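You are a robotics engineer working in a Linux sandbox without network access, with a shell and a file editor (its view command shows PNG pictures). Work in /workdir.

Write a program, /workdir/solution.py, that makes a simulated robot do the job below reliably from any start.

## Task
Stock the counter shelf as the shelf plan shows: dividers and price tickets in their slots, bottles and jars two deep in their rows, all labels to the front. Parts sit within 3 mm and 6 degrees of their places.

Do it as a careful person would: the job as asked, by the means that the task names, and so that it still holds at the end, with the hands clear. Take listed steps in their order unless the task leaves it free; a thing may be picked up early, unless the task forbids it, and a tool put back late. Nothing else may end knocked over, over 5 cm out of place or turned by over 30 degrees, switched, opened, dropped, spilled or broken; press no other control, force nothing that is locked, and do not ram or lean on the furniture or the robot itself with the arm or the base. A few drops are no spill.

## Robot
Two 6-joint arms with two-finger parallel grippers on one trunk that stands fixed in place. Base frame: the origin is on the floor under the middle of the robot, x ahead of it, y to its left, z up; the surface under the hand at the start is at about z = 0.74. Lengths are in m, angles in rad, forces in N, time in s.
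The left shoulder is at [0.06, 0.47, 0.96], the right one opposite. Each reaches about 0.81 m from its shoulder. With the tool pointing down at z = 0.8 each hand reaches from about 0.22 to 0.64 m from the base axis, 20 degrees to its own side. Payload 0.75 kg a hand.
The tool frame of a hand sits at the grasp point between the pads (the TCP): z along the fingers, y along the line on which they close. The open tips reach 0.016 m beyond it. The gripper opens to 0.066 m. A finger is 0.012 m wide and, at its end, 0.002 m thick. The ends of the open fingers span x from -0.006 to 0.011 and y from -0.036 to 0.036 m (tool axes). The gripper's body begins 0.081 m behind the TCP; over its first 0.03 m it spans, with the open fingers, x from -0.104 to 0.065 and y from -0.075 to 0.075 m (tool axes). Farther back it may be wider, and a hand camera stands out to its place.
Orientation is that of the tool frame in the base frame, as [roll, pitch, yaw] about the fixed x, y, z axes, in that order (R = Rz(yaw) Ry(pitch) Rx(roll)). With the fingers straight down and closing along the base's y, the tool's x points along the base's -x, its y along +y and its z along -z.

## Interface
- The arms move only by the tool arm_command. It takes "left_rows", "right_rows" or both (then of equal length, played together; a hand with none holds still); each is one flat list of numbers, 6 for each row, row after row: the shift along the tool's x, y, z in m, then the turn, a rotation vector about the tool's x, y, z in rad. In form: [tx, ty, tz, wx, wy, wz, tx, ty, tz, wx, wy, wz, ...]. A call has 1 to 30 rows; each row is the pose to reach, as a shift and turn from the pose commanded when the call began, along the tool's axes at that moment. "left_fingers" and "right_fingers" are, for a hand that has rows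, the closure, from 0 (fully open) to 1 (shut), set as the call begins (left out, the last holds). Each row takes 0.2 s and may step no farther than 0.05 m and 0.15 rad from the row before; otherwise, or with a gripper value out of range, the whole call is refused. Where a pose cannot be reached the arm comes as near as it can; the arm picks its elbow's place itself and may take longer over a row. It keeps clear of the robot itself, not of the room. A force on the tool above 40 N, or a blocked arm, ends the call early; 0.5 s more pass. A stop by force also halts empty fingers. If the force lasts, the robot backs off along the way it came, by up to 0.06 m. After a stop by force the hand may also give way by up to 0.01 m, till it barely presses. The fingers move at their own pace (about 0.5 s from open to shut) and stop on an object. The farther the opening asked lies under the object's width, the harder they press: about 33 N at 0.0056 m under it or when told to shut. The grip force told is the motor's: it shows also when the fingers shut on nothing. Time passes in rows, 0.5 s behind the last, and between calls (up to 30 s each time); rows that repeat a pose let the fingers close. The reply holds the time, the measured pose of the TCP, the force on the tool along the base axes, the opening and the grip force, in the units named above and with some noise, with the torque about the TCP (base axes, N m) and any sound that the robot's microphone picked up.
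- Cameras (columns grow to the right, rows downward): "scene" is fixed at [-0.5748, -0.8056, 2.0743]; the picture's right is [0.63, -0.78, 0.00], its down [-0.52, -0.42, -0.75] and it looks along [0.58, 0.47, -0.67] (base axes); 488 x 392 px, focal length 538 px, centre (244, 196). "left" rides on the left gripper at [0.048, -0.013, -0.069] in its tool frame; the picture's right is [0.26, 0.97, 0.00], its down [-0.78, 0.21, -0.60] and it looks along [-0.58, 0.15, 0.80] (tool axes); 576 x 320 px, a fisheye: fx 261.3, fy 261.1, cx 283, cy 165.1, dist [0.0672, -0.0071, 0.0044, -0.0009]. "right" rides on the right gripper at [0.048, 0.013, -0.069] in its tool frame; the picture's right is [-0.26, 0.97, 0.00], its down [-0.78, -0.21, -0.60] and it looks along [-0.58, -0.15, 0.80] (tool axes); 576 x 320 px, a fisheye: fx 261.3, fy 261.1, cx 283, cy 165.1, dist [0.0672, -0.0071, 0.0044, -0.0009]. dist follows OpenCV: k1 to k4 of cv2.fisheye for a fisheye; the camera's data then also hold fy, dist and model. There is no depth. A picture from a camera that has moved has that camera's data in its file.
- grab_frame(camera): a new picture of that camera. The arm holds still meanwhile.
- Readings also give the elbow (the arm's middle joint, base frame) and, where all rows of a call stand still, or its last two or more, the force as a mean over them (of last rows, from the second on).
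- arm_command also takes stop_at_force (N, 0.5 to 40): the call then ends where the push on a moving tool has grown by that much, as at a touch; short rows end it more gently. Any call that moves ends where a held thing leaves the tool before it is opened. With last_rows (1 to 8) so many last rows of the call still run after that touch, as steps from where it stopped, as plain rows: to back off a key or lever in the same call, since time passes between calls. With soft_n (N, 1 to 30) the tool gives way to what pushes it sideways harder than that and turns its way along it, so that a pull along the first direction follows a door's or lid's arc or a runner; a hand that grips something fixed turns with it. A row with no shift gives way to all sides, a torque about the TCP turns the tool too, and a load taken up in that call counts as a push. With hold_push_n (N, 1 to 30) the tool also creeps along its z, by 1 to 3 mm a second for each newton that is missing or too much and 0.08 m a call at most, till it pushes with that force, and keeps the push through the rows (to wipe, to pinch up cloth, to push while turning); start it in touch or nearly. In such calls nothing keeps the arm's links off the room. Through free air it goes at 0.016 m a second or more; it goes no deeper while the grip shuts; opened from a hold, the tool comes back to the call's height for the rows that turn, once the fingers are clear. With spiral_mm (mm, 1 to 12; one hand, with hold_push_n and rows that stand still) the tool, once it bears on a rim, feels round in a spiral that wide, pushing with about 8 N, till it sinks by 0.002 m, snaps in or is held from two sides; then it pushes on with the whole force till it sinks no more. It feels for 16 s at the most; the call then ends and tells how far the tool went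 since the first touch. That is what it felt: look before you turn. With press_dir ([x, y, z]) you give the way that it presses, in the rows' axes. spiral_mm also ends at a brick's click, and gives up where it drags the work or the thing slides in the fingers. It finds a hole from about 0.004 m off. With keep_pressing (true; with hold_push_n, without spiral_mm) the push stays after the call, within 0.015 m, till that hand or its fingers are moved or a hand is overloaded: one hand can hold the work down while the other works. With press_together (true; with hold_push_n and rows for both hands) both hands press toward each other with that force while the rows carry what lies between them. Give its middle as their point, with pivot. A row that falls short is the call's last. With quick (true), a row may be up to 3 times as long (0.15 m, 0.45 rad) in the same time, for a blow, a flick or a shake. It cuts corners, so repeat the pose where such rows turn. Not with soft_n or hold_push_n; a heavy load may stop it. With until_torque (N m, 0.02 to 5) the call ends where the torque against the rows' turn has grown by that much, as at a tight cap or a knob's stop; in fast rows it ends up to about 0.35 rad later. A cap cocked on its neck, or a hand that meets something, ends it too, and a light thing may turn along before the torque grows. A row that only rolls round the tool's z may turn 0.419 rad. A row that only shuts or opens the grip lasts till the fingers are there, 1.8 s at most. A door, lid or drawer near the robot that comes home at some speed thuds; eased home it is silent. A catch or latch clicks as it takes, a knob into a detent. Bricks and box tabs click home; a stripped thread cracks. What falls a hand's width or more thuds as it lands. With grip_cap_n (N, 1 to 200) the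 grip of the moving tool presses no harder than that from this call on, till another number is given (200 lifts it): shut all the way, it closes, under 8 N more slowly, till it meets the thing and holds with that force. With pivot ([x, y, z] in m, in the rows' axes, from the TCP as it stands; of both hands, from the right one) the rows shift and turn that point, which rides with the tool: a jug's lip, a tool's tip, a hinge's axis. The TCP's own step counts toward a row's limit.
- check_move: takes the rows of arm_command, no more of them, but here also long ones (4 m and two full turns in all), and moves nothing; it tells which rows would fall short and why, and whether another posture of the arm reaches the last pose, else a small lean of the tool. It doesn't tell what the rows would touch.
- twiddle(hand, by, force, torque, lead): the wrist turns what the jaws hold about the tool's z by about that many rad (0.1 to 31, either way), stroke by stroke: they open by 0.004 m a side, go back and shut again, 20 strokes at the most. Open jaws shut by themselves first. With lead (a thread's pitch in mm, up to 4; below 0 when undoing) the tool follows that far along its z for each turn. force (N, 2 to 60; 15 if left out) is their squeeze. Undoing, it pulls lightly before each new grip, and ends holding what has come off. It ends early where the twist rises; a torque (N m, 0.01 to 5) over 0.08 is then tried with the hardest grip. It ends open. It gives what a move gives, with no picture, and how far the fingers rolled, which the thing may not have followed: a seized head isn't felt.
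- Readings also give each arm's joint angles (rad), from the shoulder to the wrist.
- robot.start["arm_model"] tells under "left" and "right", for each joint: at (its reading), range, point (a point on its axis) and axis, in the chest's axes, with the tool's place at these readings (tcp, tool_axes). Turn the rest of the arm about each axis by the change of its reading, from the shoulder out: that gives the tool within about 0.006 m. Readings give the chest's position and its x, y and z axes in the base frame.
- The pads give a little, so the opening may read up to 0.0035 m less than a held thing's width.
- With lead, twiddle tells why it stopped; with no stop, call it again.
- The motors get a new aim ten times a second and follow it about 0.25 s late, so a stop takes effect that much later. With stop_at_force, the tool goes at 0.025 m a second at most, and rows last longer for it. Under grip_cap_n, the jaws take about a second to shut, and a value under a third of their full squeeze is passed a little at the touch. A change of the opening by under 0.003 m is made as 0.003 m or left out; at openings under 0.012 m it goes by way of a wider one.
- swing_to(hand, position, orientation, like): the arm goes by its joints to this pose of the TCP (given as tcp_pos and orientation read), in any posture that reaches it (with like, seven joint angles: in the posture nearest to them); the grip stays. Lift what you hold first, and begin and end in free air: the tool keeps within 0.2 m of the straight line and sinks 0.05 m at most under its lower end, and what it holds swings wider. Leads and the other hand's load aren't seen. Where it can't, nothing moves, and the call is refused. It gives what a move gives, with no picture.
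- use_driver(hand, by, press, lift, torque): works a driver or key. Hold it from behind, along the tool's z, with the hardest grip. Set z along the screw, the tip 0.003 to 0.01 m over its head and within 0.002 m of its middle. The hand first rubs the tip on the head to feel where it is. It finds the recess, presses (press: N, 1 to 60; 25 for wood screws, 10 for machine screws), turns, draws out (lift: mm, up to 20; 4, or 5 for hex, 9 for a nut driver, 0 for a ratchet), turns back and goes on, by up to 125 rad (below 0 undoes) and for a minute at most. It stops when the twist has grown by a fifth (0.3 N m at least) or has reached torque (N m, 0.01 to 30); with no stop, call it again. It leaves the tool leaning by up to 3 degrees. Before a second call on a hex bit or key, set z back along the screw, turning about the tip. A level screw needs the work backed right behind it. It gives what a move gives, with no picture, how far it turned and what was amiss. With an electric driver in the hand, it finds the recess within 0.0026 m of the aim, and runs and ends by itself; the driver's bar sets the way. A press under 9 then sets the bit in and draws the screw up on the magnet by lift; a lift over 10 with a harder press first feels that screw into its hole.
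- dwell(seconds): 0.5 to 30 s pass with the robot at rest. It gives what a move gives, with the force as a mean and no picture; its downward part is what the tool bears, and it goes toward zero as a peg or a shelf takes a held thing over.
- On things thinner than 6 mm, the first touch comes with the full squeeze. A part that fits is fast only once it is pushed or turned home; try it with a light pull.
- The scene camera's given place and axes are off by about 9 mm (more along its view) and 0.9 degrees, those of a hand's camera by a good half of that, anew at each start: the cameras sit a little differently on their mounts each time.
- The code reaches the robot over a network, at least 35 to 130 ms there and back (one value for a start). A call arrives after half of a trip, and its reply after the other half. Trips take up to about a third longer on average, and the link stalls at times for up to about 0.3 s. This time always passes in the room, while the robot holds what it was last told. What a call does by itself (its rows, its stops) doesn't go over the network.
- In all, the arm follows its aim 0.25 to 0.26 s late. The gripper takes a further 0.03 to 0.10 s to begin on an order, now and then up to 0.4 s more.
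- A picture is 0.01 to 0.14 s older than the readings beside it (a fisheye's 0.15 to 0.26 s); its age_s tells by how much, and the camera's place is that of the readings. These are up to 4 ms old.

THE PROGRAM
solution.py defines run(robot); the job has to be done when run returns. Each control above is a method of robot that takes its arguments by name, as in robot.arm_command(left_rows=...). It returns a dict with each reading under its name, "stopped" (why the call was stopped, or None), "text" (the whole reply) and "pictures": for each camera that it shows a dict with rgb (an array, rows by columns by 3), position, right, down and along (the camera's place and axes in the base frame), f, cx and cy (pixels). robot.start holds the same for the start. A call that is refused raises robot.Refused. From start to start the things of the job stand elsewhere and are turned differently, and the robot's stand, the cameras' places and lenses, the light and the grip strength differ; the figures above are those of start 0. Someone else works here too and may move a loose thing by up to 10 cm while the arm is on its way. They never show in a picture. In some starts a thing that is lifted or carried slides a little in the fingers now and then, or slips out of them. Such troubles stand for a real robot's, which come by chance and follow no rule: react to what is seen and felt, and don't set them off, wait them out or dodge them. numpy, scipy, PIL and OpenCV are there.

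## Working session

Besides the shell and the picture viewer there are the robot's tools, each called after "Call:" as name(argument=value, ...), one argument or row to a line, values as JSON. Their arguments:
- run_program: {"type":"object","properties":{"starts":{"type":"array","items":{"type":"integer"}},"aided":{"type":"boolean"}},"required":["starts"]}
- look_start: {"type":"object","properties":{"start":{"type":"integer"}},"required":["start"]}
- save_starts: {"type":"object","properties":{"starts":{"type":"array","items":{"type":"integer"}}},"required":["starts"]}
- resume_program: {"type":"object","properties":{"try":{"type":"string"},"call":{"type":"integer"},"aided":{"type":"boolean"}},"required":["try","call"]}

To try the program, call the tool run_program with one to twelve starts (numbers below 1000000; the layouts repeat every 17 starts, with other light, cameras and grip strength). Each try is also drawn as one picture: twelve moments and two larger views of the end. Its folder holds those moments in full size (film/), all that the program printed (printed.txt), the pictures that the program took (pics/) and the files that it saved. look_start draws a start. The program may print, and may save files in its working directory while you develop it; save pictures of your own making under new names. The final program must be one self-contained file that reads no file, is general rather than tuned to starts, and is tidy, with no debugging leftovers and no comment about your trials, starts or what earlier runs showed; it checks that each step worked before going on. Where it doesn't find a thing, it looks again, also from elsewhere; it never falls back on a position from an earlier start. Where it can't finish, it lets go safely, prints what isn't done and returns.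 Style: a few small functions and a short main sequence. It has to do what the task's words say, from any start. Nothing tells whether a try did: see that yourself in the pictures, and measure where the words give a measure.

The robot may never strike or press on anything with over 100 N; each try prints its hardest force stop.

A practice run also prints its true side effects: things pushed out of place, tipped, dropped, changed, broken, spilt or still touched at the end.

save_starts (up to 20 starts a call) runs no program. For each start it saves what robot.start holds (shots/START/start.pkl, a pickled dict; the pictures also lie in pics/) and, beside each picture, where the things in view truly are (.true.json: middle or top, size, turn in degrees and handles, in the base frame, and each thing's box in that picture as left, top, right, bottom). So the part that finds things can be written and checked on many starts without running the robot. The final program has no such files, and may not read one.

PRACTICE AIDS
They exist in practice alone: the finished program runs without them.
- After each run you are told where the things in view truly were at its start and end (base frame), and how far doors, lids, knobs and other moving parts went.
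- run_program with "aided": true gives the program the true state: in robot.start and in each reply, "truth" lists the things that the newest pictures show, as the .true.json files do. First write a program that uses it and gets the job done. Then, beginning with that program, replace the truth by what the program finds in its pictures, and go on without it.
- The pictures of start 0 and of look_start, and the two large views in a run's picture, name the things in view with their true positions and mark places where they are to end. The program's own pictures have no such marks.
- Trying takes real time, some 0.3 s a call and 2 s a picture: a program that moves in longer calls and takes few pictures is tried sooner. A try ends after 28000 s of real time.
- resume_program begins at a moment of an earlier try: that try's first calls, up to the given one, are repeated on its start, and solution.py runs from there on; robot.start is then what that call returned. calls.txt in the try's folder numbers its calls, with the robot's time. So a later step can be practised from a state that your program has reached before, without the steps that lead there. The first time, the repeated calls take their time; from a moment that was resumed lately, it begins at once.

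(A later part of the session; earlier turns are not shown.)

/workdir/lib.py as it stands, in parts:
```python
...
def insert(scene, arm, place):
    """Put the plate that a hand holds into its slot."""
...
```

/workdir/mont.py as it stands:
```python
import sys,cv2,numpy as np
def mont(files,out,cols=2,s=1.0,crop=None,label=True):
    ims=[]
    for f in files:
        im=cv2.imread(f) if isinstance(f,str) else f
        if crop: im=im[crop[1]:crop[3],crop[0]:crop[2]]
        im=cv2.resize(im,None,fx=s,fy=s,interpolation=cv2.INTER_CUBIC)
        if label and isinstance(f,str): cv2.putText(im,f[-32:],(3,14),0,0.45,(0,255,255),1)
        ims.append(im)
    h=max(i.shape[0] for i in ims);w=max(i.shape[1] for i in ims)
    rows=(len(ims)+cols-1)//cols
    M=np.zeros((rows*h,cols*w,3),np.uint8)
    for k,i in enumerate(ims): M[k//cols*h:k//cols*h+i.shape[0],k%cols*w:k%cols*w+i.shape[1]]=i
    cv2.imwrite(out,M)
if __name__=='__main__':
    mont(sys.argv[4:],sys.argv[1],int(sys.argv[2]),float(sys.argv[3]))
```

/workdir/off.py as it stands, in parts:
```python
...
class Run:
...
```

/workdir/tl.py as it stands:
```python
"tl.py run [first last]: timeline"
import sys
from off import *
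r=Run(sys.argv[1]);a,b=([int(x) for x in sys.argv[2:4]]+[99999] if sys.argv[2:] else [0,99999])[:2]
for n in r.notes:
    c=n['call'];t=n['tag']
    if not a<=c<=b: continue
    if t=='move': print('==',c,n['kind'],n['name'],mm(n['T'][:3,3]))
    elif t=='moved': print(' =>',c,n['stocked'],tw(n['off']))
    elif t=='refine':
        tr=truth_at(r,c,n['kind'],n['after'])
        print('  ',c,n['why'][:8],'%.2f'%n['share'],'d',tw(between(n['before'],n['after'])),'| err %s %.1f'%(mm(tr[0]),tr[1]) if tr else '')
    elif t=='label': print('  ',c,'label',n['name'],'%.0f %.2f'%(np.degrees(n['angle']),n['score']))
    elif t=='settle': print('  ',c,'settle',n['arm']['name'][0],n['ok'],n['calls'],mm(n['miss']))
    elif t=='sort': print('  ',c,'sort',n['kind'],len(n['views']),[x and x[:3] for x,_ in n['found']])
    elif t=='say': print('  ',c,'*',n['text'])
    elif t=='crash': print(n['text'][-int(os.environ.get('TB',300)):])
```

Call:
run_program(
  starts=[119,120,122,125,126,127,129,130,133,135,146,147],
  aided=true,
)

```text
start 119: the program ran to its end; ended at 1664 s after 738 calls; force stops 0; side effects: none; picture: runs/025_start119/film.png
truly, at the start (base frame, m): shelf divider middle [0.411, 0.341, 0.778], turned 13.0 degrees; shelf divider middle [0.42, 0.304, 0.778], turned 13.0 degrees; shelf divider middle [0.429, 0.267, 0.778], turned 13.0 degrees; shelf divider middle [0.437, 0.23, 0.778], turned 13.0 degrees; herb price ticket middle [0.378, 0.078, 0.772], turned -98.0 degrees; cheese price ticket middle [0.366, -0.004, 0.772], turned -98.0 degrees; coriander price ticket middle [0.354, -0.087, 0.772], turned -98.0 degrees; tandoori price ticket middle [0.343, -0.169, 0.772], turned -98.0 degrees; coriander sauce bottle middle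 [0.619, 0.32, 0.842], turned -69.0 degrees; coriander sauce bottle middle [0.6, 0.247, 0.842], turned -114.0 degrees; coriander sauce bottle middle [0.692, 0.301, 0.842], turned -154.0 degrees; coriander sauce bottle middle [0.673, 0.228, 0.842], turned -84.0 degrees; herb dip jar middle [0.382, -0.296, 0.788], turned -136.0 degrees; tandoori dip jar middle [0.359, -0.377, 0.788], turned -91.0 degrees; cheese dip jar middle [0.464, -0.319, 0.788], turned -66.0 degrees; herb dip jar middle [0.441, -0.4, 0.788], turned -101.0 degrees
truly, at the end (base frame, m): shelf divider middle [0.52, 0.095, 0.788], turned 0.0 degrees; shelf divider middle [0.52, 0.015, 0.788], turned 0.0 degrees; shelf divider middle [0.52, -0.065, 0.788], turned 180.0 degrees; shelf divider middle [0.52, -0.145, 0.788], turned -180.0 degrees; herb price ticket middle [0.44, -0.105, 0.794], turned -90.0 degrees; cheese price ticket middle [0.44, -0.185, 0.794], turned -90.0 degrees; coriander price ticket middle [0.44, 0.095, 0.794], turned -90.0 degrees; tandoori price ticket middle [0.44, -0.025, 0.794], turned -90.0 degrees; coriander sauce bottle middle [0.556, 0.135, 0.868], turned -90.0 degrees; coriander sauce bottle middle [0.556, 0.055, 0.868], turned -89.0 degrees; coriander sauce bottle middle [0.486, 0.135, 0.868], turned -89.0 degrees; coriander sauce bottle middle [0.485, 0.056, 0.868], turned -88.0 degrees; herb dip jar middle [0.554, -0.106, 0.814], turned -90.0 degrees; tandoori dip jar middle [0.555, -0.024, 0.814], turned -91.0 degrees; cheese dip jar middle [0.556, -0.185, 0.814], turned -91.0 degrees; herb dip jar middle [0.485, -0.105, 0.814], turned -90.0 degrees
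D+ D+ D+ D+ T+ T+ T+ T+ B- B+ B+ B- B- B- B+ B- B+ J+ J+ J+ J+ J+ J+

start 120: the program ran to its end; ended at 1329 s after 604 calls; force stops 0; side effects: none; picture: runs/025_start120/film.png
truly, at the start (base frame, m): shelf divider middle [0.355, 0.382, 0.778], turned 5.0 degrees; shelf divider middle [0.358, 0.344, 0.778], turned 5.0 degrees; shelf divider middle [0.361, 0.307, 0.778], turned 5.0 degrees; shelf divider middle [0.364, 0.269, 0.778], turned 5.0 degrees; herb price ticket middle [0.297, 0.141, 0.772], turned -92.0 degrees; cheese price ticket middle [0.295, 0.058, 0.772], turned -92.0 degrees; coriander price ticket middle [0.293, -0.025, 0.772], turned -92.0 degrees; tandoori price ticket middle [0.291, -0.108, 0.772], turned -92.0 degrees; coriander sauce bottle middle [0.584, 0.395, 0.842], turned -51.0 degrees; coriander sauce bottle middle [0.589, 0.319, 0.842], turned -96.0 degrees; coriander sauce bottle middle [0.659, 0.4, 0.842], turned -136.0 degrees; coriander sauce bottle middle [0.665, 0.325, 0.842], turned -66.0 degrees; herb dip jar middle [0.36, -0.272, 0.788], turned -126.0 degrees; tandoori dip jar middle [0.352, -0.355, 0.788], turned -81.0 degrees; cheese dip jar middle [0.445, -0.281, 0.788], turned -56.0 degrees; herb dip jar middle [0.436, -0.364, 0.788], turned -91.0 degrees
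truly, at the end (base frame, m): shelf divider middle [0.52, 0.145, 0.788], turned 180.0 degrees; shelf divider middle [0.52, 0.065, 0.788], turned 180.0 degrees; shelf divider middle [0.52, -0.015, 0.788], turned 0.0 degrees; shelf divider middle [0.52, -0.095, 0.788], turned -180.0 degrees; herb price ticket middle [0.44, -0.055, 0.794], turned -90.0 degrees; cheese price ticket middle [0.44, -0.135, 0.794], turned -90.0 degrees; coriander price ticket middle [0.44, 0.145, 0.794], turned -90.0 degrees; tandoori price ticket middle [0.44, 0.025, 0.794], turned -90.0 degrees; coriander sauce bottle middle [0.556, 0.104, 0.868], turned -88.0 degrees; coriander sauce bottle middle [0.555, 0.185, 0.868], turned -89.0 degrees; coriander sauce bottle middle [0.485, 0.105, 0.868], turned -89.0 degrees; coriander sauce bottle middle [0.486, 0.186, 0.868], turned -89.0 degrees; herb dip jar middle [0.554, -0.055, 0.814], turned -90.0 degrees; tandoori dip jar middle [0.556, 0.025, 0.814], turned -90.0 degrees; cheese dip jar middle [0.555, -0.134, 0.814], turned -91.0 degrees; herb dip jar middle [0.485, -0.055, 0.814], turned -90.0 degrees
D+ D+ D+ D+ T+ T+ T+ T+ B- B+ B+ B+ B+ J+ J+ J+ J+ J+ J+

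start 122: the program ran to its end; ended at 1528 s after 695 calls; force stops 0; side effects: none; picture: runs/025_start122/film.png
truly, at the start (base frame, m): shelf divider middle [0.418, 0.457, 0.778], turned 0.0 degrees; shelf divider middle [0.417, 0.419, 0.778], turned 0.0 degrees; shelf divider middle [0.417, 0.381, 0.778], turned 0.0 degrees; shelf divider middle [0.417, 0.343, 0.778], turned 0.0 degrees; herb price ticket middle [0.309, 0.169, 0.772], turned -75.0 degrees; cheese price ticket middle [0.329, 0.088, 0.772], turned -75.0 degrees; coriander price ticket middle [0.35, 0.008, 0.772], turned -75.0 degrees; tandoori price ticket middle [0.371, -0.072, 0.772], turned -75.0 degrees; coriander sauce bottle middle [0.565, 0.456, 0.842], turned -63.0 degrees; coriander sauce bottle middle [0.555, 0.381, 0.842], turned -108.0 degrees; coriander sauce bottle middle [0.64, 0.446, 0.842], turned -148.0 degrees; coriander sauce bottle middle [0.63, 0.371, 0.842], turned -78.0 degrees; herb dip jar middle [0.407, -0.211, 0.788], turned -139.0 degrees; tandoori dip jar middle [0.379, -0.29, 0.788], turned -94.0 degrees; cheese dip jar middle [0.487, -0.239, 0.788], turned -69.0 degrees; herb dip jar middle [0.459, -0.318, 0.788], turned -104.0 degrees
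truly, at the end (base frame, m): shelf divider middle [0.52, 0.035, 0.788], turned 0.0 degrees; shelf divider middle [0.52, -0.045, 0.788], turned 180.0 degrees; shelf divider middle [0.52, 0.115, 0.788], turned 0.0 degrees; shelf divider middle [0.52, 0.195, 0.788], turned 0.0 degrees; herb price ticket middle [0.44, -0.005, 0.794], turned -90.0 degrees; cheese price ticket middle [0.44, -0.085, 0.794], turned -90.0 degrees; coriander price ticket middle [0.44, 0.195, 0.794], turned -90.0 degrees; tandoori price ticket middle [0.44, 0.075, 0.794], turned -90.0 degrees; coriander sauce bottle middle [0.557, 0.234, 0.868], turned -91.0 degrees; coriander sauce bottle middle [0.555, 0.153, 0.868], turned -89.0 degrees; coriander sauce bottle middle [0.485, 0.235, 0.868], turned -89.0 degrees; coriander sauce bottle middle [0.485, 0.154, 0.868], turned -91.0 degrees; herb dip jar middle [0.554, -0.004, 0.814], turned -91.0 degrees; tandoori dip jar middle [0.556, 0.075, 0.814], turned -91.0 degrees; cheese dip jar middle [0.556, -0.084, 0.814], turned -90.0 degrees; herb dip jar middle [0.486, -0.004, 0.814], turned -86.0 degrees
D+ D+ D+ D+ T+ T+ T+ T+ B+ B+ B+ B- B+ J+ J+ J+ J- J+ J+ J+ B+

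start 125: the program ran to its end; ended at 1692 s after 763 calls; force stops 0; side effects: none; picture: runs/025_start125/film.png
truly, at the start (base frame, m): shelf divider middle [0.388, 0.369, 0.778], turned -24.0 degrees; shelf divider middle [0.373, 0.335, 0.778], turned -24.0 degrees; shelf divider middle [0.358, 0.3, 0.778], turned -24.0 degrees; shelf divider middle [0.343, 0.265, 0.778], turned -24.0 degrees; herb price ticket middle [0.362, 0.09, 0.772], turned -99.0 degrees; cheese price ticket middle [0.349, 0.008, 0.772], turned -99.0 degrees; coriander price ticket middle [0.336, -0.074, 0.772], turned -99.0 degrees; tandoori price ticket middle [0.322, -0.156, 0.772], turned -99.0 degrees; coriander sauce bottle middle [0.56, 0.379, 0.842], turned -74.0 degrees; coriander sauce bottle middle [0.536, 0.307, 0.842], turned -119.0 degrees; coriander sauce bottle middle [0.632, 0.354, 0.842], turned -159.0 degrees; coriander sauce bottle middle [0.608, 0.282, 0.842], turned -89.0 degrees; herb dip jar middle [0.438, -0.288, 0.788], turned -133.0 degrees; tandoori dip jar middle [0.419, -0.37, 0.788], turned -88.0 degrees; cheese dip jar middle [0.521, -0.308, 0.788], turned -63.0 degrees; herb dip jar middle [0.502, -0.39, 0.788], turned -98.0 degrees
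truly, at the end (base frame, m): shelf divider middle [0.52, -0.095, 0.788], turned 180.0 degrees; shelf divider middle [0.52, -0.015, 0.788], turned -180.0 degrees; shelf divider middle [0.52, 0.065, 0.788], turned -180.0 degrees; shelf divider middle [0.52, 0.145, 0.788], turned 180.0 degrees; herb price ticket middle [0.44, -0.055, 0.794], turned -90.0 degrees; cheese price ticket middle [0.44, -0.135, 0.794], turned -90.0 degrees; coriander price ticket middle [0.44, 0.145, 0.794], turned -90.0 degrees; tandoori price ticket middle [0.44, 0.025, 0.794], turned -90.0 degrees; coriander sauce bottle middle [0.555, 0.186, 0.868], turned -89.0 degrees; coriander sauce bottle middle [0.556, 0.105, 0.868], turned -84.0 degrees; coriander sauce bottle middle [0.486, 0.186, 0.868], turned -87.0 degrees; coriander sauce bottle middle [0.485, 0.105, 0.868], turned -88.0 degrees; herb dip jar middle [0.555, -0.056, 0.814], turned -90.0 degrees; tandoori dip jar middle [0.555, 0.025, 0.814], turned -94.0 degrees; cheese dip jar middle [0.556, -0.134, 0.814], turned -90.0 degrees; herb dip jar middle [0.485, -0.055, 0.814], turned -89.0 degrees
630 right arm has stopped: stopped in row 10 (right hand): t
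D+ D+ D+ D+ T+ T+ T+ T+ B- B+ B- B+ B+ B+ J+ J+ J+ J+ J+ J- J- J+ J+

start 126: the program ran to its end; ended at 1792 s after 799 calls; force stops 0; side effects: none; picture: runs/025_start126/film.png
truly, at the start (base frame, m): shelf divider middle [0.401, 0.286, 0.778], turned 15.0 degrees; shelf divider middle [0.411, 0.249, 0.778], turned 15.0 degrees; shelf divider middle [0.421, 0.212, 0.778], turned 15.0 degrees; shelf divider middle [0.431, 0.175, 0.778], turned 15.0 degrees; herb price ticket middle [0.408, 0.058, 0.772], turned -84.0 degrees; cheese price ticket middle [0.416, -0.025, 0.772], turned -84.0 degrees; coriander price ticket middle [0.425, -0.107, 0.772], turned -84.0 degrees; tandoori price ticket middle [0.433, -0.19, 0.772], turned -84.0 degrees; coriander sauce bottle middle [0.664, 0.286, 0.842], turned -41.0 degrees; coriander sauce bottle middle [0.683, 0.213, 0.842], turned -86.0 degrees; coriander sauce bottle middle [0.738, 0.305, 0.842], turned -126.0 degrees; coriander sauce bottle middle [0.757, 0.231, 0.842], turned -56.0 degrees; herb dip jar middle [0.47, -0.337, 0.788], turned -154.0 degrees; tandoori dip jar middle [0.423, -0.406, 0.788], turned -109.0 degrees; cheese dip jar middle [0.541, -0.384, 0.788], turned -84.0 degrees; herb dip jar middle [0.494, -0.454, 0.788], turned -119.0 degrees
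truly, at the end (base frame, m): shelf divider middle [0.57, 0.045, 0.788], turned -180.0 degrees; shelf divider middle [0.57, -0.035, 0.788], turned 180.0 degrees; shelf divider middle [0.57, -0.115, 0.788], turned -180.0 degrees; shelf divider middle [0.57, -0.195, 0.788], turned 180.0 degrees; herb price ticket middle [0.49, -0.155, 0.794], turned -90.0 degrees; cheese price ticket middle [0.49, -0.235, 0.794], turned -90.0 degrees; coriander price ticket middle [0.49, 0.045, 0.794], turned -90.0 degrees; tandoori price ticket middle [0.49, -0.075, 0.794], turned -90.0 degrees; coriander sauce bottle middle [0.606, 0.005, 0.868], turned -89.0 degrees; coriander sauce bottle middle [0.606, 0.084, 0.868], turned -90.0 degrees; coriander sauce bottle middle [0.536, 0.005, 0.868], turned -90.0 degrees; coriander sauce bottle middle [0.537, 0.084, 0.868], turned -88.0 degrees; herb dip jar middle [0.605, -0.156, 0.814], turned -88.0 degrees; tandoori dip jar middle [0.605, -0.075, 0.814], turned -91.0 degrees; cheese dip jar middle [0.606, -0.234, 0.814], turned -90.0 degrees; herb dip jar middle [0.536, -0.155, 0.814], turned -91.0 degrees
D- D+ D+ D+ D+ T+ T+ T+ T+ B- B- B+ B+ B- B- B+ B- B- B+ J+ J+ J+ J+ J+ J+

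start 127: the program ran to its end; ended at 1990 s after 874 calls; force stops 0; side effects: none; picture: runs/025_start127/film.png
truly, at the start (base frame, m): shelf divider middle [0.404, 0.333, 0.778], turned 12.0 degrees; shelf divider middle [0.412, 0.296, 0.778], turned 12.0 degrees; shelf divider middle [0.421, 0.258, 0.778], turned 12.0 degrees; shelf divider middle [0.429, 0.221, 0.778], turned 12.0 degrees; herb price ticket middle [0.38, 0.082, 0.772], turned -91.0 degrees; cheese price ticket middle [0.379, -0.001, 0.772], turned -91.0 degrees; coriander price ticket middle [0.378, -0.084, 0.772], turned -91.0 degrees; tandoori price ticket middle [0.376, -0.167, 0.772], turned -91.0 degrees; coriander sauce bottle middle [0.6, 0.35, 0.842], turned -61.0 degrees; coriander sauce bottle middle [0.592, 0.275, 0.842], turned -106.0 degrees; coriander sauce bottle middle [0.676, 0.342, 0.842], turned -146.0 degrees; coriander sauce bottle middle [0.667, 0.267, 0.842], turned -76.0 degrees; herb dip jar middle [0.405, -0.31, 0.788], turned -139.0 degrees; tandoori dip jar middle [0.379, -0.389, 0.788], turned -94.0 degrees; cheese dip jar middle [0.486, -0.337, 0.788], turned -69.0 degrees; herb dip jar middle [0.459, -0.417, 0.788], turned -104.0 degrees
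truly, at the end (base frame, m): shelf divider middle [0.57, 0.095, 0.788], turned 0.0 degrees; shelf divider middle [0.57, 0.016, 0.788], turned 0.0 degrees; shelf divider middle [0.57, -0.067, 0.788], turned 180.0 degrees; shelf divider middle [0.57, -0.145, 0.788], turned 180.0 degrees; herb price ticket middle [0.49, -0.105, 0.794], turned -90.0 degrees; cheese price ticket middle [0.49, -0.185, 0.794], turned -90.0 degrees; coriander price ticket middle [0.49, 0.095, 0.794], turned -90.0 degrees; tandoori price ticket middle [0.49, -0.025, 0.794], turned -90.0 degrees; coriander sauce bottle middle [0.606, 0.135, 0.868], turned -87.0 degrees; coriander sauce bottle middle [0.604, 0.055, 0.868], turned -91.0 degrees; coriander sauce bottle middle [0.536, 0.135, 0.868], turned -88.0 degrees; coriander sauce bottle middle [0.536, 0.054, 0.868], turned -88.0 degrees; herb dip jar middle [0.606, -0.105, 0.814], turned -91.0 degrees; tandoori dip jar middle [0.605, -0.019, 0.818], turned -102.0 degrees; cheese dip jar middle [0.604, -0.185, 0.814], turned -90.0 degrees; herb dip jar middle [0.534, -0.105, 0.814], turned -91.0 degrees
Not done: 1 of the 6 jars.
D+ D+ D+ D+ T+ T+ T+ T+ B+ B- B- B+ B- B+ B+ J+ J+ J+ J+ J+ J+ B+ B- B+ J+ B+

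start 129: the program ran to its end; ended at 2110 s after 887 calls; force stops 0; side effects: none; picture: runs/025_start129/film.png
truly, at the start (base frame, m): shelf divider middle [0.477, 0.423, 0.778], turned -16.0 degrees; shelf divider middle [0.466, 0.387, 0.778], turned -16.0 degrees; shelf divider middle [0.455, 0.35, 0.778], turned -16.0 degrees; shelf divider middle [0.445, 0.314, 0.778], turned -16.0 degrees; herb price ticket middle [0.444, 0.184, 0.772], turned -87.0 degrees; cheese price ticket middle [0.449, 0.102, 0.772], turned -87.0 degrees; coriander price ticket middle [0.454, 0.019, 0.772], turned -87.0 degrees; tandoori price ticket middle [0.459, -0.064, 0.772], turned -87.0 degrees; coriander sauce bottle middle [0.748, 0.378, 0.842], turned -58.0 degrees; coriander sauce bottle middle [0.744, 0.302, 0.842], turned -103.0 degrees; coriander sauce bottle middle [0.824, 0.374, 0.842], turned -143.0 degrees; coriander sauce bottle middle [0.82, 0.298, 0.842], turned -73.0 degrees; herb dip jar middle [0.486, -0.253, 0.788], turned -127.0 degrees; tandoori dip jar middle [0.476, -0.337, 0.788], turned -82.0 degrees; cheese dip jar middle [0.57, -0.264, 0.788], turned -57.0 degrees; herb dip jar middle [0.56, -0.347, 0.788], turned -92.0 degrees
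truly, at the end (base frame, m): shelf divider middle [0.62, -0.095, 0.788], turned 180.0 degrees; shelf divider middle [0.62, -0.015, 0.788], turned 180.0 degrees; shelf divider middle [0.62, 0.065, 0.788], turned 0.0 degrees; shelf divider middle [0.62, 0.145, 0.788], turned 0.0 degrees; herb price ticket middle [0.54, -0.055, 0.794], turned -90.0 degrees; cheese price ticket middle [0.54, -0.135, 0.794], turned -90.0 degrees; coriander price ticket middle [0.54, 0.145, 0.794], turned -90.0 degrees; tandoori price ticket middle [0.54, 0.025, 0.794], turned -90.0 degrees; coriander sauce bottle middle [0.656, 0.187, 0.868], turned -90.0 degrees; coriander sauce bottle middle [0.655, 0.105, 0.868], turned -89.0 degrees; coriander sauce bottle middle [0.586, 0.185, 0.868], turned -88.0 degrees; coriander sauce bottle middle [0.584, 0.105, 0.868], turned -88.0 degrees; herb dip jar middle [0.656, -0.055, 0.814], turned -90.0 degrees; tandoori dip jar middle [0.655, 0.024, 0.814], turned -90.0 degrees; cheese dip jar middle [0.656, -0.135, 0.814], turned -91.0 degrees; herb dip jar middle [0.585, -0.056, 0.814], turned -91.0 degrees
241 right arm has stopped: out of reach
D+ D+ D+ D- D+ T+ T+ T+ T+ B+ B- B+ B- B- B+ B- B- B+ J+ J+ J+ J+ J+ J+ B- B+

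start 130: the program ran to its end; ended at 1826 s after 757 calls; force stops 0; side effects: none; picture: runs/025_start130/film.png
truly, at the start (base frame, m): shelf divider middle [0.54, 0.442, 0.778], turned -1.0 degrees; shelf divider middle [0.54, 0.404, 0.778], turned -1.0 degrees; shelf divider middle [0.54, 0.366, 0.778], turned -1.0 degrees; shelf divider middle [0.539, 0.328, 0.778], turned -1.0 degrees; herb price ticket middle [0.467, 0.182, 0.772], turned -92.0 degrees; cheese price ticket middle [0.463, 0.099, 0.772], turned -92.0 degrees; coriander price ticket middle [0.459, 0.016, 0.772], turned -92.0 degrees; tandoori price ticket middle [0.456, -0.067, 0.772], turned -92.0 degrees; coriander sauce bottle middle [0.711, 0.402, 0.842], turned -76.0 degrees; coriander sauce bottle middle [0.684, 0.331, 0.842], turned -121.0 degrees; coriander sauce bottle middle [0.782, 0.375, 0.842], turned -161.0 degrees; coriander sauce bottle middle [0.755, 0.304, 0.842], turned -91.0 degrees; herb dip jar middle [0.497, -0.273, 0.788], turned -136.0 degrees; tandoori dip jar middle [0.473, -0.353, 0.788], turned -91.0 degrees; cheese dip jar middle [0.578, -0.296, 0.788], turned -66.0 degrees; herb dip jar middle [0.555, -0.377, 0.788], turned -101.0 degrees
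truly, at the end (base frame, m): shelf divider middle [0.62, -0.015, 0.788], turned -180.0 degrees; shelf divider middle [0.62, -0.095, 0.788], turned -180.0 degrees; shelf divider middle [0.62, 0.065, 0.788], turned 0.0 degrees; shelf divider middle [0.62, 0.145, 0.788], turned 0.0 degrees; herb price ticket middle [0.54, -0.055, 0.794], turned -90.0 degrees; cheese price ticket middle [0.54, -0.135, 0.794], turned -90.0 degrees; coriander price ticket middle [0.54, 0.145, 0.794], turned -90.0 degrees; tandoori price ticket middle [0.54, 0.025, 0.794], turned -90.0 degrees; coriander sauce bottle middle [0.655, 0.184, 0.868], turned -89.0 degrees; coriander sauce bottle middle [0.655, 0.104, 0.868], turned -88.0 degrees; coriander sauce bottle middle [0.585, 0.184, 0.868], turned -89.0 degrees; coriander sauce bottle middle [0.585, 0.105, 0.868], turned -91.0 degrees; herb dip jar middle [0.656, -0.056, 0.814], turned -89.0 degrees; tandoori dip jar middle [0.656, 0.024, 0.814], turned -93.0 degrees; cheese dip jar middle [0.655, -0.135, 0.814], turned -90.0 degrees; herb dip jar middle [0.585, -0.056, 0.814], turned -90.0 degrees
D+ D+ D+ D+ T+ T+ T+ T+ B+ B+ B- B+ B- B+ J+ J- J- J+ J+ J+ J+ J+

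start 133: the program ran to its end; ended at 1572 s after 689 calls; force stops 0; side effects: none; picture: runs/025_start133/film.png
truly, at the start (base frame, m): shelf divider middle [0.429, 0.357, 0.778], turned -23.0 degrees; shelf divider middle [0.414, 0.322, 0.778], turned -23.0 degrees; shelf divider middle [0.399, 0.287, 0.778], turned -23.0 degrees; shelf divider middle [0.384, 0.252, 0.778], turned -23.0 degrees; herb price ticket middle [0.356, 0.114, 0.772], turned -83.0 degrees; cheese price ticket middle [0.366, 0.031, 0.772], turned -83.0 degrees; coriander price ticket middle [0.376, -0.051, 0.772], turned -83.0 degrees; tandoori price ticket middle [0.386, -0.134, 0.772], turned -83.0 degrees; coriander sauce bottle middle [0.642, 0.346, 0.842], turned -68.0 degrees; coriander sauce bottle middle [0.625, 0.272, 0.842], turned -113.0 degrees; coriander sauce bottle middle [0.716, 0.329, 0.842], turned -153.0 degrees; coriander sauce bottle middle [0.699, 0.255, 0.842], turned -83.0 degrees; herb dip jar middle [0.356, -0.365, 0.788], turned -110.0 degrees; tandoori dip jar middle [0.371, -0.448, 0.788], turned -65.0 degrees; cheese dip jar middle [0.44, -0.35, 0.788], turned -40.0 degrees; herb dip jar middle [0.455, -0.432, 0.788], turned -75.0 degrees
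truly, at the end (base frame, m): shelf divider middle [0.52, -0.145, 0.788], turned -180.0 degrees; shelf divider middle [0.52, -0.065, 0.788], turned -180.0 degrees; shelf divider middle [0.52, 0.015, 0.788], turned -180.0 degrees; shelf divider middle [0.52, 0.095, 0.788], turned -180.0 degrees; herb price ticket middle [0.44, -0.105, 0.794], turned -90.0 degrees; cheese price ticket middle [0.44, -0.185, 0.794], turned -90.0 degrees; coriander price ticket middle [0.44, 0.095, 0.794], turned -90.0 degrees; tandoori price ticket middle [0.44, -0.025, 0.794], turned -90.0 degrees; coriander sauce bottle middle [0.555, 0.136, 0.868], turned -90.0 degrees; coriander sauce bottle middle [0.557, 0.056, 0.868], turned -90.0 degrees; coriander sauce bottle middle [0.487, 0.136, 0.868], turned -88.0 degrees; coriander sauce bottle middle [0.485, 0.055, 0.868], turned -87.0 degrees; herb dip jar middle [0.556, -0.105, 0.814], turned -90.0 degrees; tandoori dip jar middle [0.556, -0.025, 0.814], turned -89.0 degrees; cheese dip jar middle [0.555, -0.185, 0.814], turned -90.0 degrees; herb dip jar middle [0.485, -0.104, 0.814], turned -90.0 degrees
D+ D+ D+ D+ T+ T+ T+ T+ B+ B+ B- B+ B- B+ J+ J+ J+ J+ J- J+ J+

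start 135: the program ran to its end; ended at 1431 s after 626 calls; force stops 0; side effects: none; picture: runs/025_start135/film.png
truly, at the start (base frame, m): shelf divider middle [0.346, 0.282, 0.778], turned -3.0 degrees; shelf divider middle [0.344, 0.244, 0.778], turned -3.0 degrees; shelf divider middle [0.343, 0.207, 0.778], turned -3.0 degrees; shelf divider middle [0.341, 0.169, 0.778], turned -3.0 degrees; herb price ticket middle [0.327, 0.082, 0.772], turned -87.0 degrees; cheese price ticket middle [0.332, -0.001, 0.772], turned -87.0 degrees; coriander price ticket middle [0.337, -0.084, 0.772], turned -87.0 degrees; tandoori price ticket middle [0.342, -0.167, 0.772], turned -87.0 degrees; coriander sauce bottle middle [0.5, 0.302, 0.842], turned -50.0 degrees; coriander sauce bottle middle [0.507, 0.226, 0.842], turned -95.0 degrees; coriander sauce bottle middle [0.576, 0.309, 0.842], turned -135.0 degrees; coriander sauce bottle middle [0.582, 0.233, 0.842], turned -65.0 degrees; herb dip jar middle [0.324, -0.418, 0.788], turned -105.0 degrees; tandoori dip jar middle [0.346, -0.499, 0.788], turned -60.0 degrees; cheese dip jar middle [0.406, -0.396, 0.788], turned -35.0 degrees; herb dip jar middle [0.428, -0.477, 0.788], turned -70.0 degrees
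truly, at the end (base frame, m): shelf divider middle [0.52, -0.195, 0.788], turned -180.0 degrees; shelf divider middle [0.52, -0.115, 0.788], turned 180.0 degrees; shelf divider middle [0.52, -0.035, 0.788], turned 0.0 degrees; shelf divider middle [0.52, 0.045, 0.788], turned 180.0 degrees; herb price ticket middle [0.44, -0.155, 0.794], turned -90.0 degrees; cheese price ticket middle [0.44, -0.235, 0.794], turned -90.0 degrees; coriander price ticket middle [0.44, 0.045, 0.794], turned -90.0 degrees; tandoori price ticket middle [0.44, -0.075, 0.794], turned -90.0 degrees; coriander sauce bottle middle [0.555, 0.005, 0.868], turned -91.0 degrees; coriander sauce bottle middle [0.555, 0.085, 0.868], turned -87.0 degrees; coriander sauce bottle middle [0.485, 0.005, 0.868], turned -89.0 degrees; coriander sauce bottle middle [0.484, 0.085, 0.868], turned -90.0 degrees; herb dip jar middle [0.556, -0.156, 0.814], turned -91.0 degrees; tandoori dip jar middle [0.555, -0.075, 0.814], turned -87.0 degrees; cheese dip jar middle [0.555, -0.234, 0.814], turned -90.0 degrees; herb dip jar middle [0.485, -0.156, 0.814], turned -89.0 degrees
D+ D+ D+ D+ T+ T+ T+ T+ B+ B+ B+ B+ J+ J+ J+ J+ J+ J+

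start 146: the program ran to its end; ended at 2166 s after 943 calls; force stops 0; side effects: none; picture: runs/025_start146/film.png
truly, at the start (base frame, m): shelf divider middle [0.477, 0.424, 0.778], turned -16.0 degrees; shelf divider middle [0.466, 0.387, 0.778], turned -16.0 degrees; shelf divider middle [0.455, 0.351, 0.778], turned -16.0 degrees; shelf divider middle [0.445, 0.314, 0.778], turned -16.0 degrees; herb price ticket middle [0.444, 0.185, 0.772], turned -87.0 degrees; cheese price ticket middle [0.449, 0.102, 0.772], turned -87.0 degrees; coriander price ticket middle [0.454, 0.019, 0.772], turned -87.0 degrees; tandoori price ticket middle [0.459, -0.064, 0.772], turned -87.0 degrees; coriander sauce bottle middle [0.748, 0.378, 0.842], turned -58.0 degrees; coriander sauce bottle middle [0.744, 0.302, 0.842], turned -103.0 degrees; coriander sauce bottle middle [0.824, 0.374, 0.842], turned -143.0 degrees; coriander sauce bottle middle [0.82, 0.298, 0.842], turned -73.0 degrees; herb dip jar middle [0.486, -0.253, 0.788], turned -127.0 degrees; tandoori dip jar middle [0.476, -0.337, 0.788], turned -82.0 degrees; cheese dip jar middle [0.571, -0.263, 0.788], turned -57.0 degrees; herb dip jar middle [0.561, -0.347, 0.788], turned -92.0 degrees
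truly, at the end (base frame, m): shelf divider middle [0.62, -0.095, 0.788], turned -180.0 degrees; shelf divider middle [0.62, -0.014, 0.788], turned -180.0 degrees; shelf divider middle [0.62, 0.065, 0.788], turned 0.0 degrees; shelf divider middle [0.62, 0.145, 0.788], turned -180.0 degrees; herb price ticket middle [0.54, -0.055, 0.794], turned -90.0 degrees; cheese price ticket middle [0.54, -0.134, 0.794], turned -90.0 degrees; coriander price ticket middle [0.54, 0.145, 0.794], turned -90.0 degrees; tandoori price ticket middle [0.54, 0.025, 0.794], turned -90.0 degrees; coriander sauce bottle middle [0.655, 0.185, 0.868], turned -88.0 degrees; coriander sauce bottle middle [0.655, 0.105, 0.868], turned -88.0 degrees; coriander sauce bottle middle [0.586, 0.185, 0.868], turned -88.0 degrees; coriander sauce bottle middle [0.584, 0.105, 0.868], turned -89.0 degrees; herb dip jar middle [0.656, -0.055, 0.814], turned -90.0 degrees; tandoori dip jar middle [0.655, 0.024, 0.814], turned -91.0 degrees; cheese dip jar middle [0.656, -0.135, 0.814], turned -91.0 degrees; herb dip jar middle [0.585, -0.054, 0.814], turned -89.0 degrees
D+ D+ D+ D+ T+ T+ T+ T+ B+ B- B- B- B- B+ B- B+ B- B- B- B+ J- J+ J+ J- J+ J+ J+ J+ B- B+

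start 147: the program ran to its end; ended at 1807 s after 769 calls; force stops 0; side effects: none; picture: runs/025_start147/film.png
truly, at the start (base frame, m): shelf divider middle [0.54, 0.442, 0.778], turned -1.0 degrees; shelf divider middle [0.54, 0.404, 0.778], turned -1.0 degrees; shelf divider middle [0.54, 0.366, 0.778], turned -1.0 degrees; shelf divider middle [0.539, 0.328, 0.778], turned -1.0 degrees; herb price ticket middle [0.467, 0.182, 0.772], turned -92.0 degrees; cheese price ticket middle [0.463, 0.099, 0.772], turned -92.0 degrees; coriander price ticket middle [0.459, 0.016, 0.772], turned -92.0 degrees; tandoori price ticket middle [0.456, -0.067, 0.772], turned -92.0 degrees; coriander sauce bottle middle [0.711, 0.402, 0.842], turned -76.0 degrees; coriander sauce bottle middle [0.684, 0.331, 0.842], turned -121.0 degrees; coriander sauce bottle middle [0.782, 0.375, 0.842], turned -161.0 degrees; coriander sauce bottle middle [0.755, 0.304, 0.842], turned -91.0 degrees; herb dip jar middle [0.497, -0.273, 0.788], turned -136.0 degrees; tandoori dip jar middle [0.473, -0.353, 0.788], turned -91.0 degrees; cheese dip jar middle [0.578, -0.296, 0.788], turned -66.0 degrees; herb dip jar middle [0.555, -0.377, 0.788], turned -101.0 degrees
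truly, at the end (base frame, m): shelf divider middle [0.62, 0.065, 0.788], turned 0.0 degrees; shelf divider middle [0.62, -0.095, 0.788], turned 180.0 degrees; shelf divider middle [0.62, -0.015, 0.788], turned 180.0 degrees; shelf divider middle [0.62, 0.145, 0.788], turned 0.0 degrees; herb price ticket middle [0.54, -0.055, 0.794], turned -90.0 degrees; cheese price ticket middle [0.54, -0.135, 0.794], turned -90.0 degrees; coriander price ticket middle [0.54, 0.145, 0.794], turned -90.0 degrees; tandoori price ticket middle [0.54, 0.025, 0.794], turned -90.0 degrees; coriander sauce bottle middle [0.656, 0.185, 0.868], turned -89.0 degrees; coriander sauce bottle middle [0.656, 0.105, 0.868], turned -89.0 degrees; coriander sauce bottle middle [0.585, 0.185, 0.868], turned -90.0 degrees; coriander sauce bottle middle [0.586, 0.105, 0.868], turned -89.0 degrees; herb dip jar middle [0.656, -0.054, 0.814], turned -91.0 degrees; tandoori dip jar middle [0.656, 0.024, 0.814], turned -94.0 degrees; cheese dip jar middle [0.655, -0.135, 0.814], turned -91.0 degrees; herb dip jar middle [0.585, -0.055, 0.814], turned -91.0 degrees
D+ D+ D+ D+ T+ T+ T+ T+ B+ B+ B- B- B+ B- B- B+ J- J+ J+ J+ J+ J+ J+ J+ J+
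```

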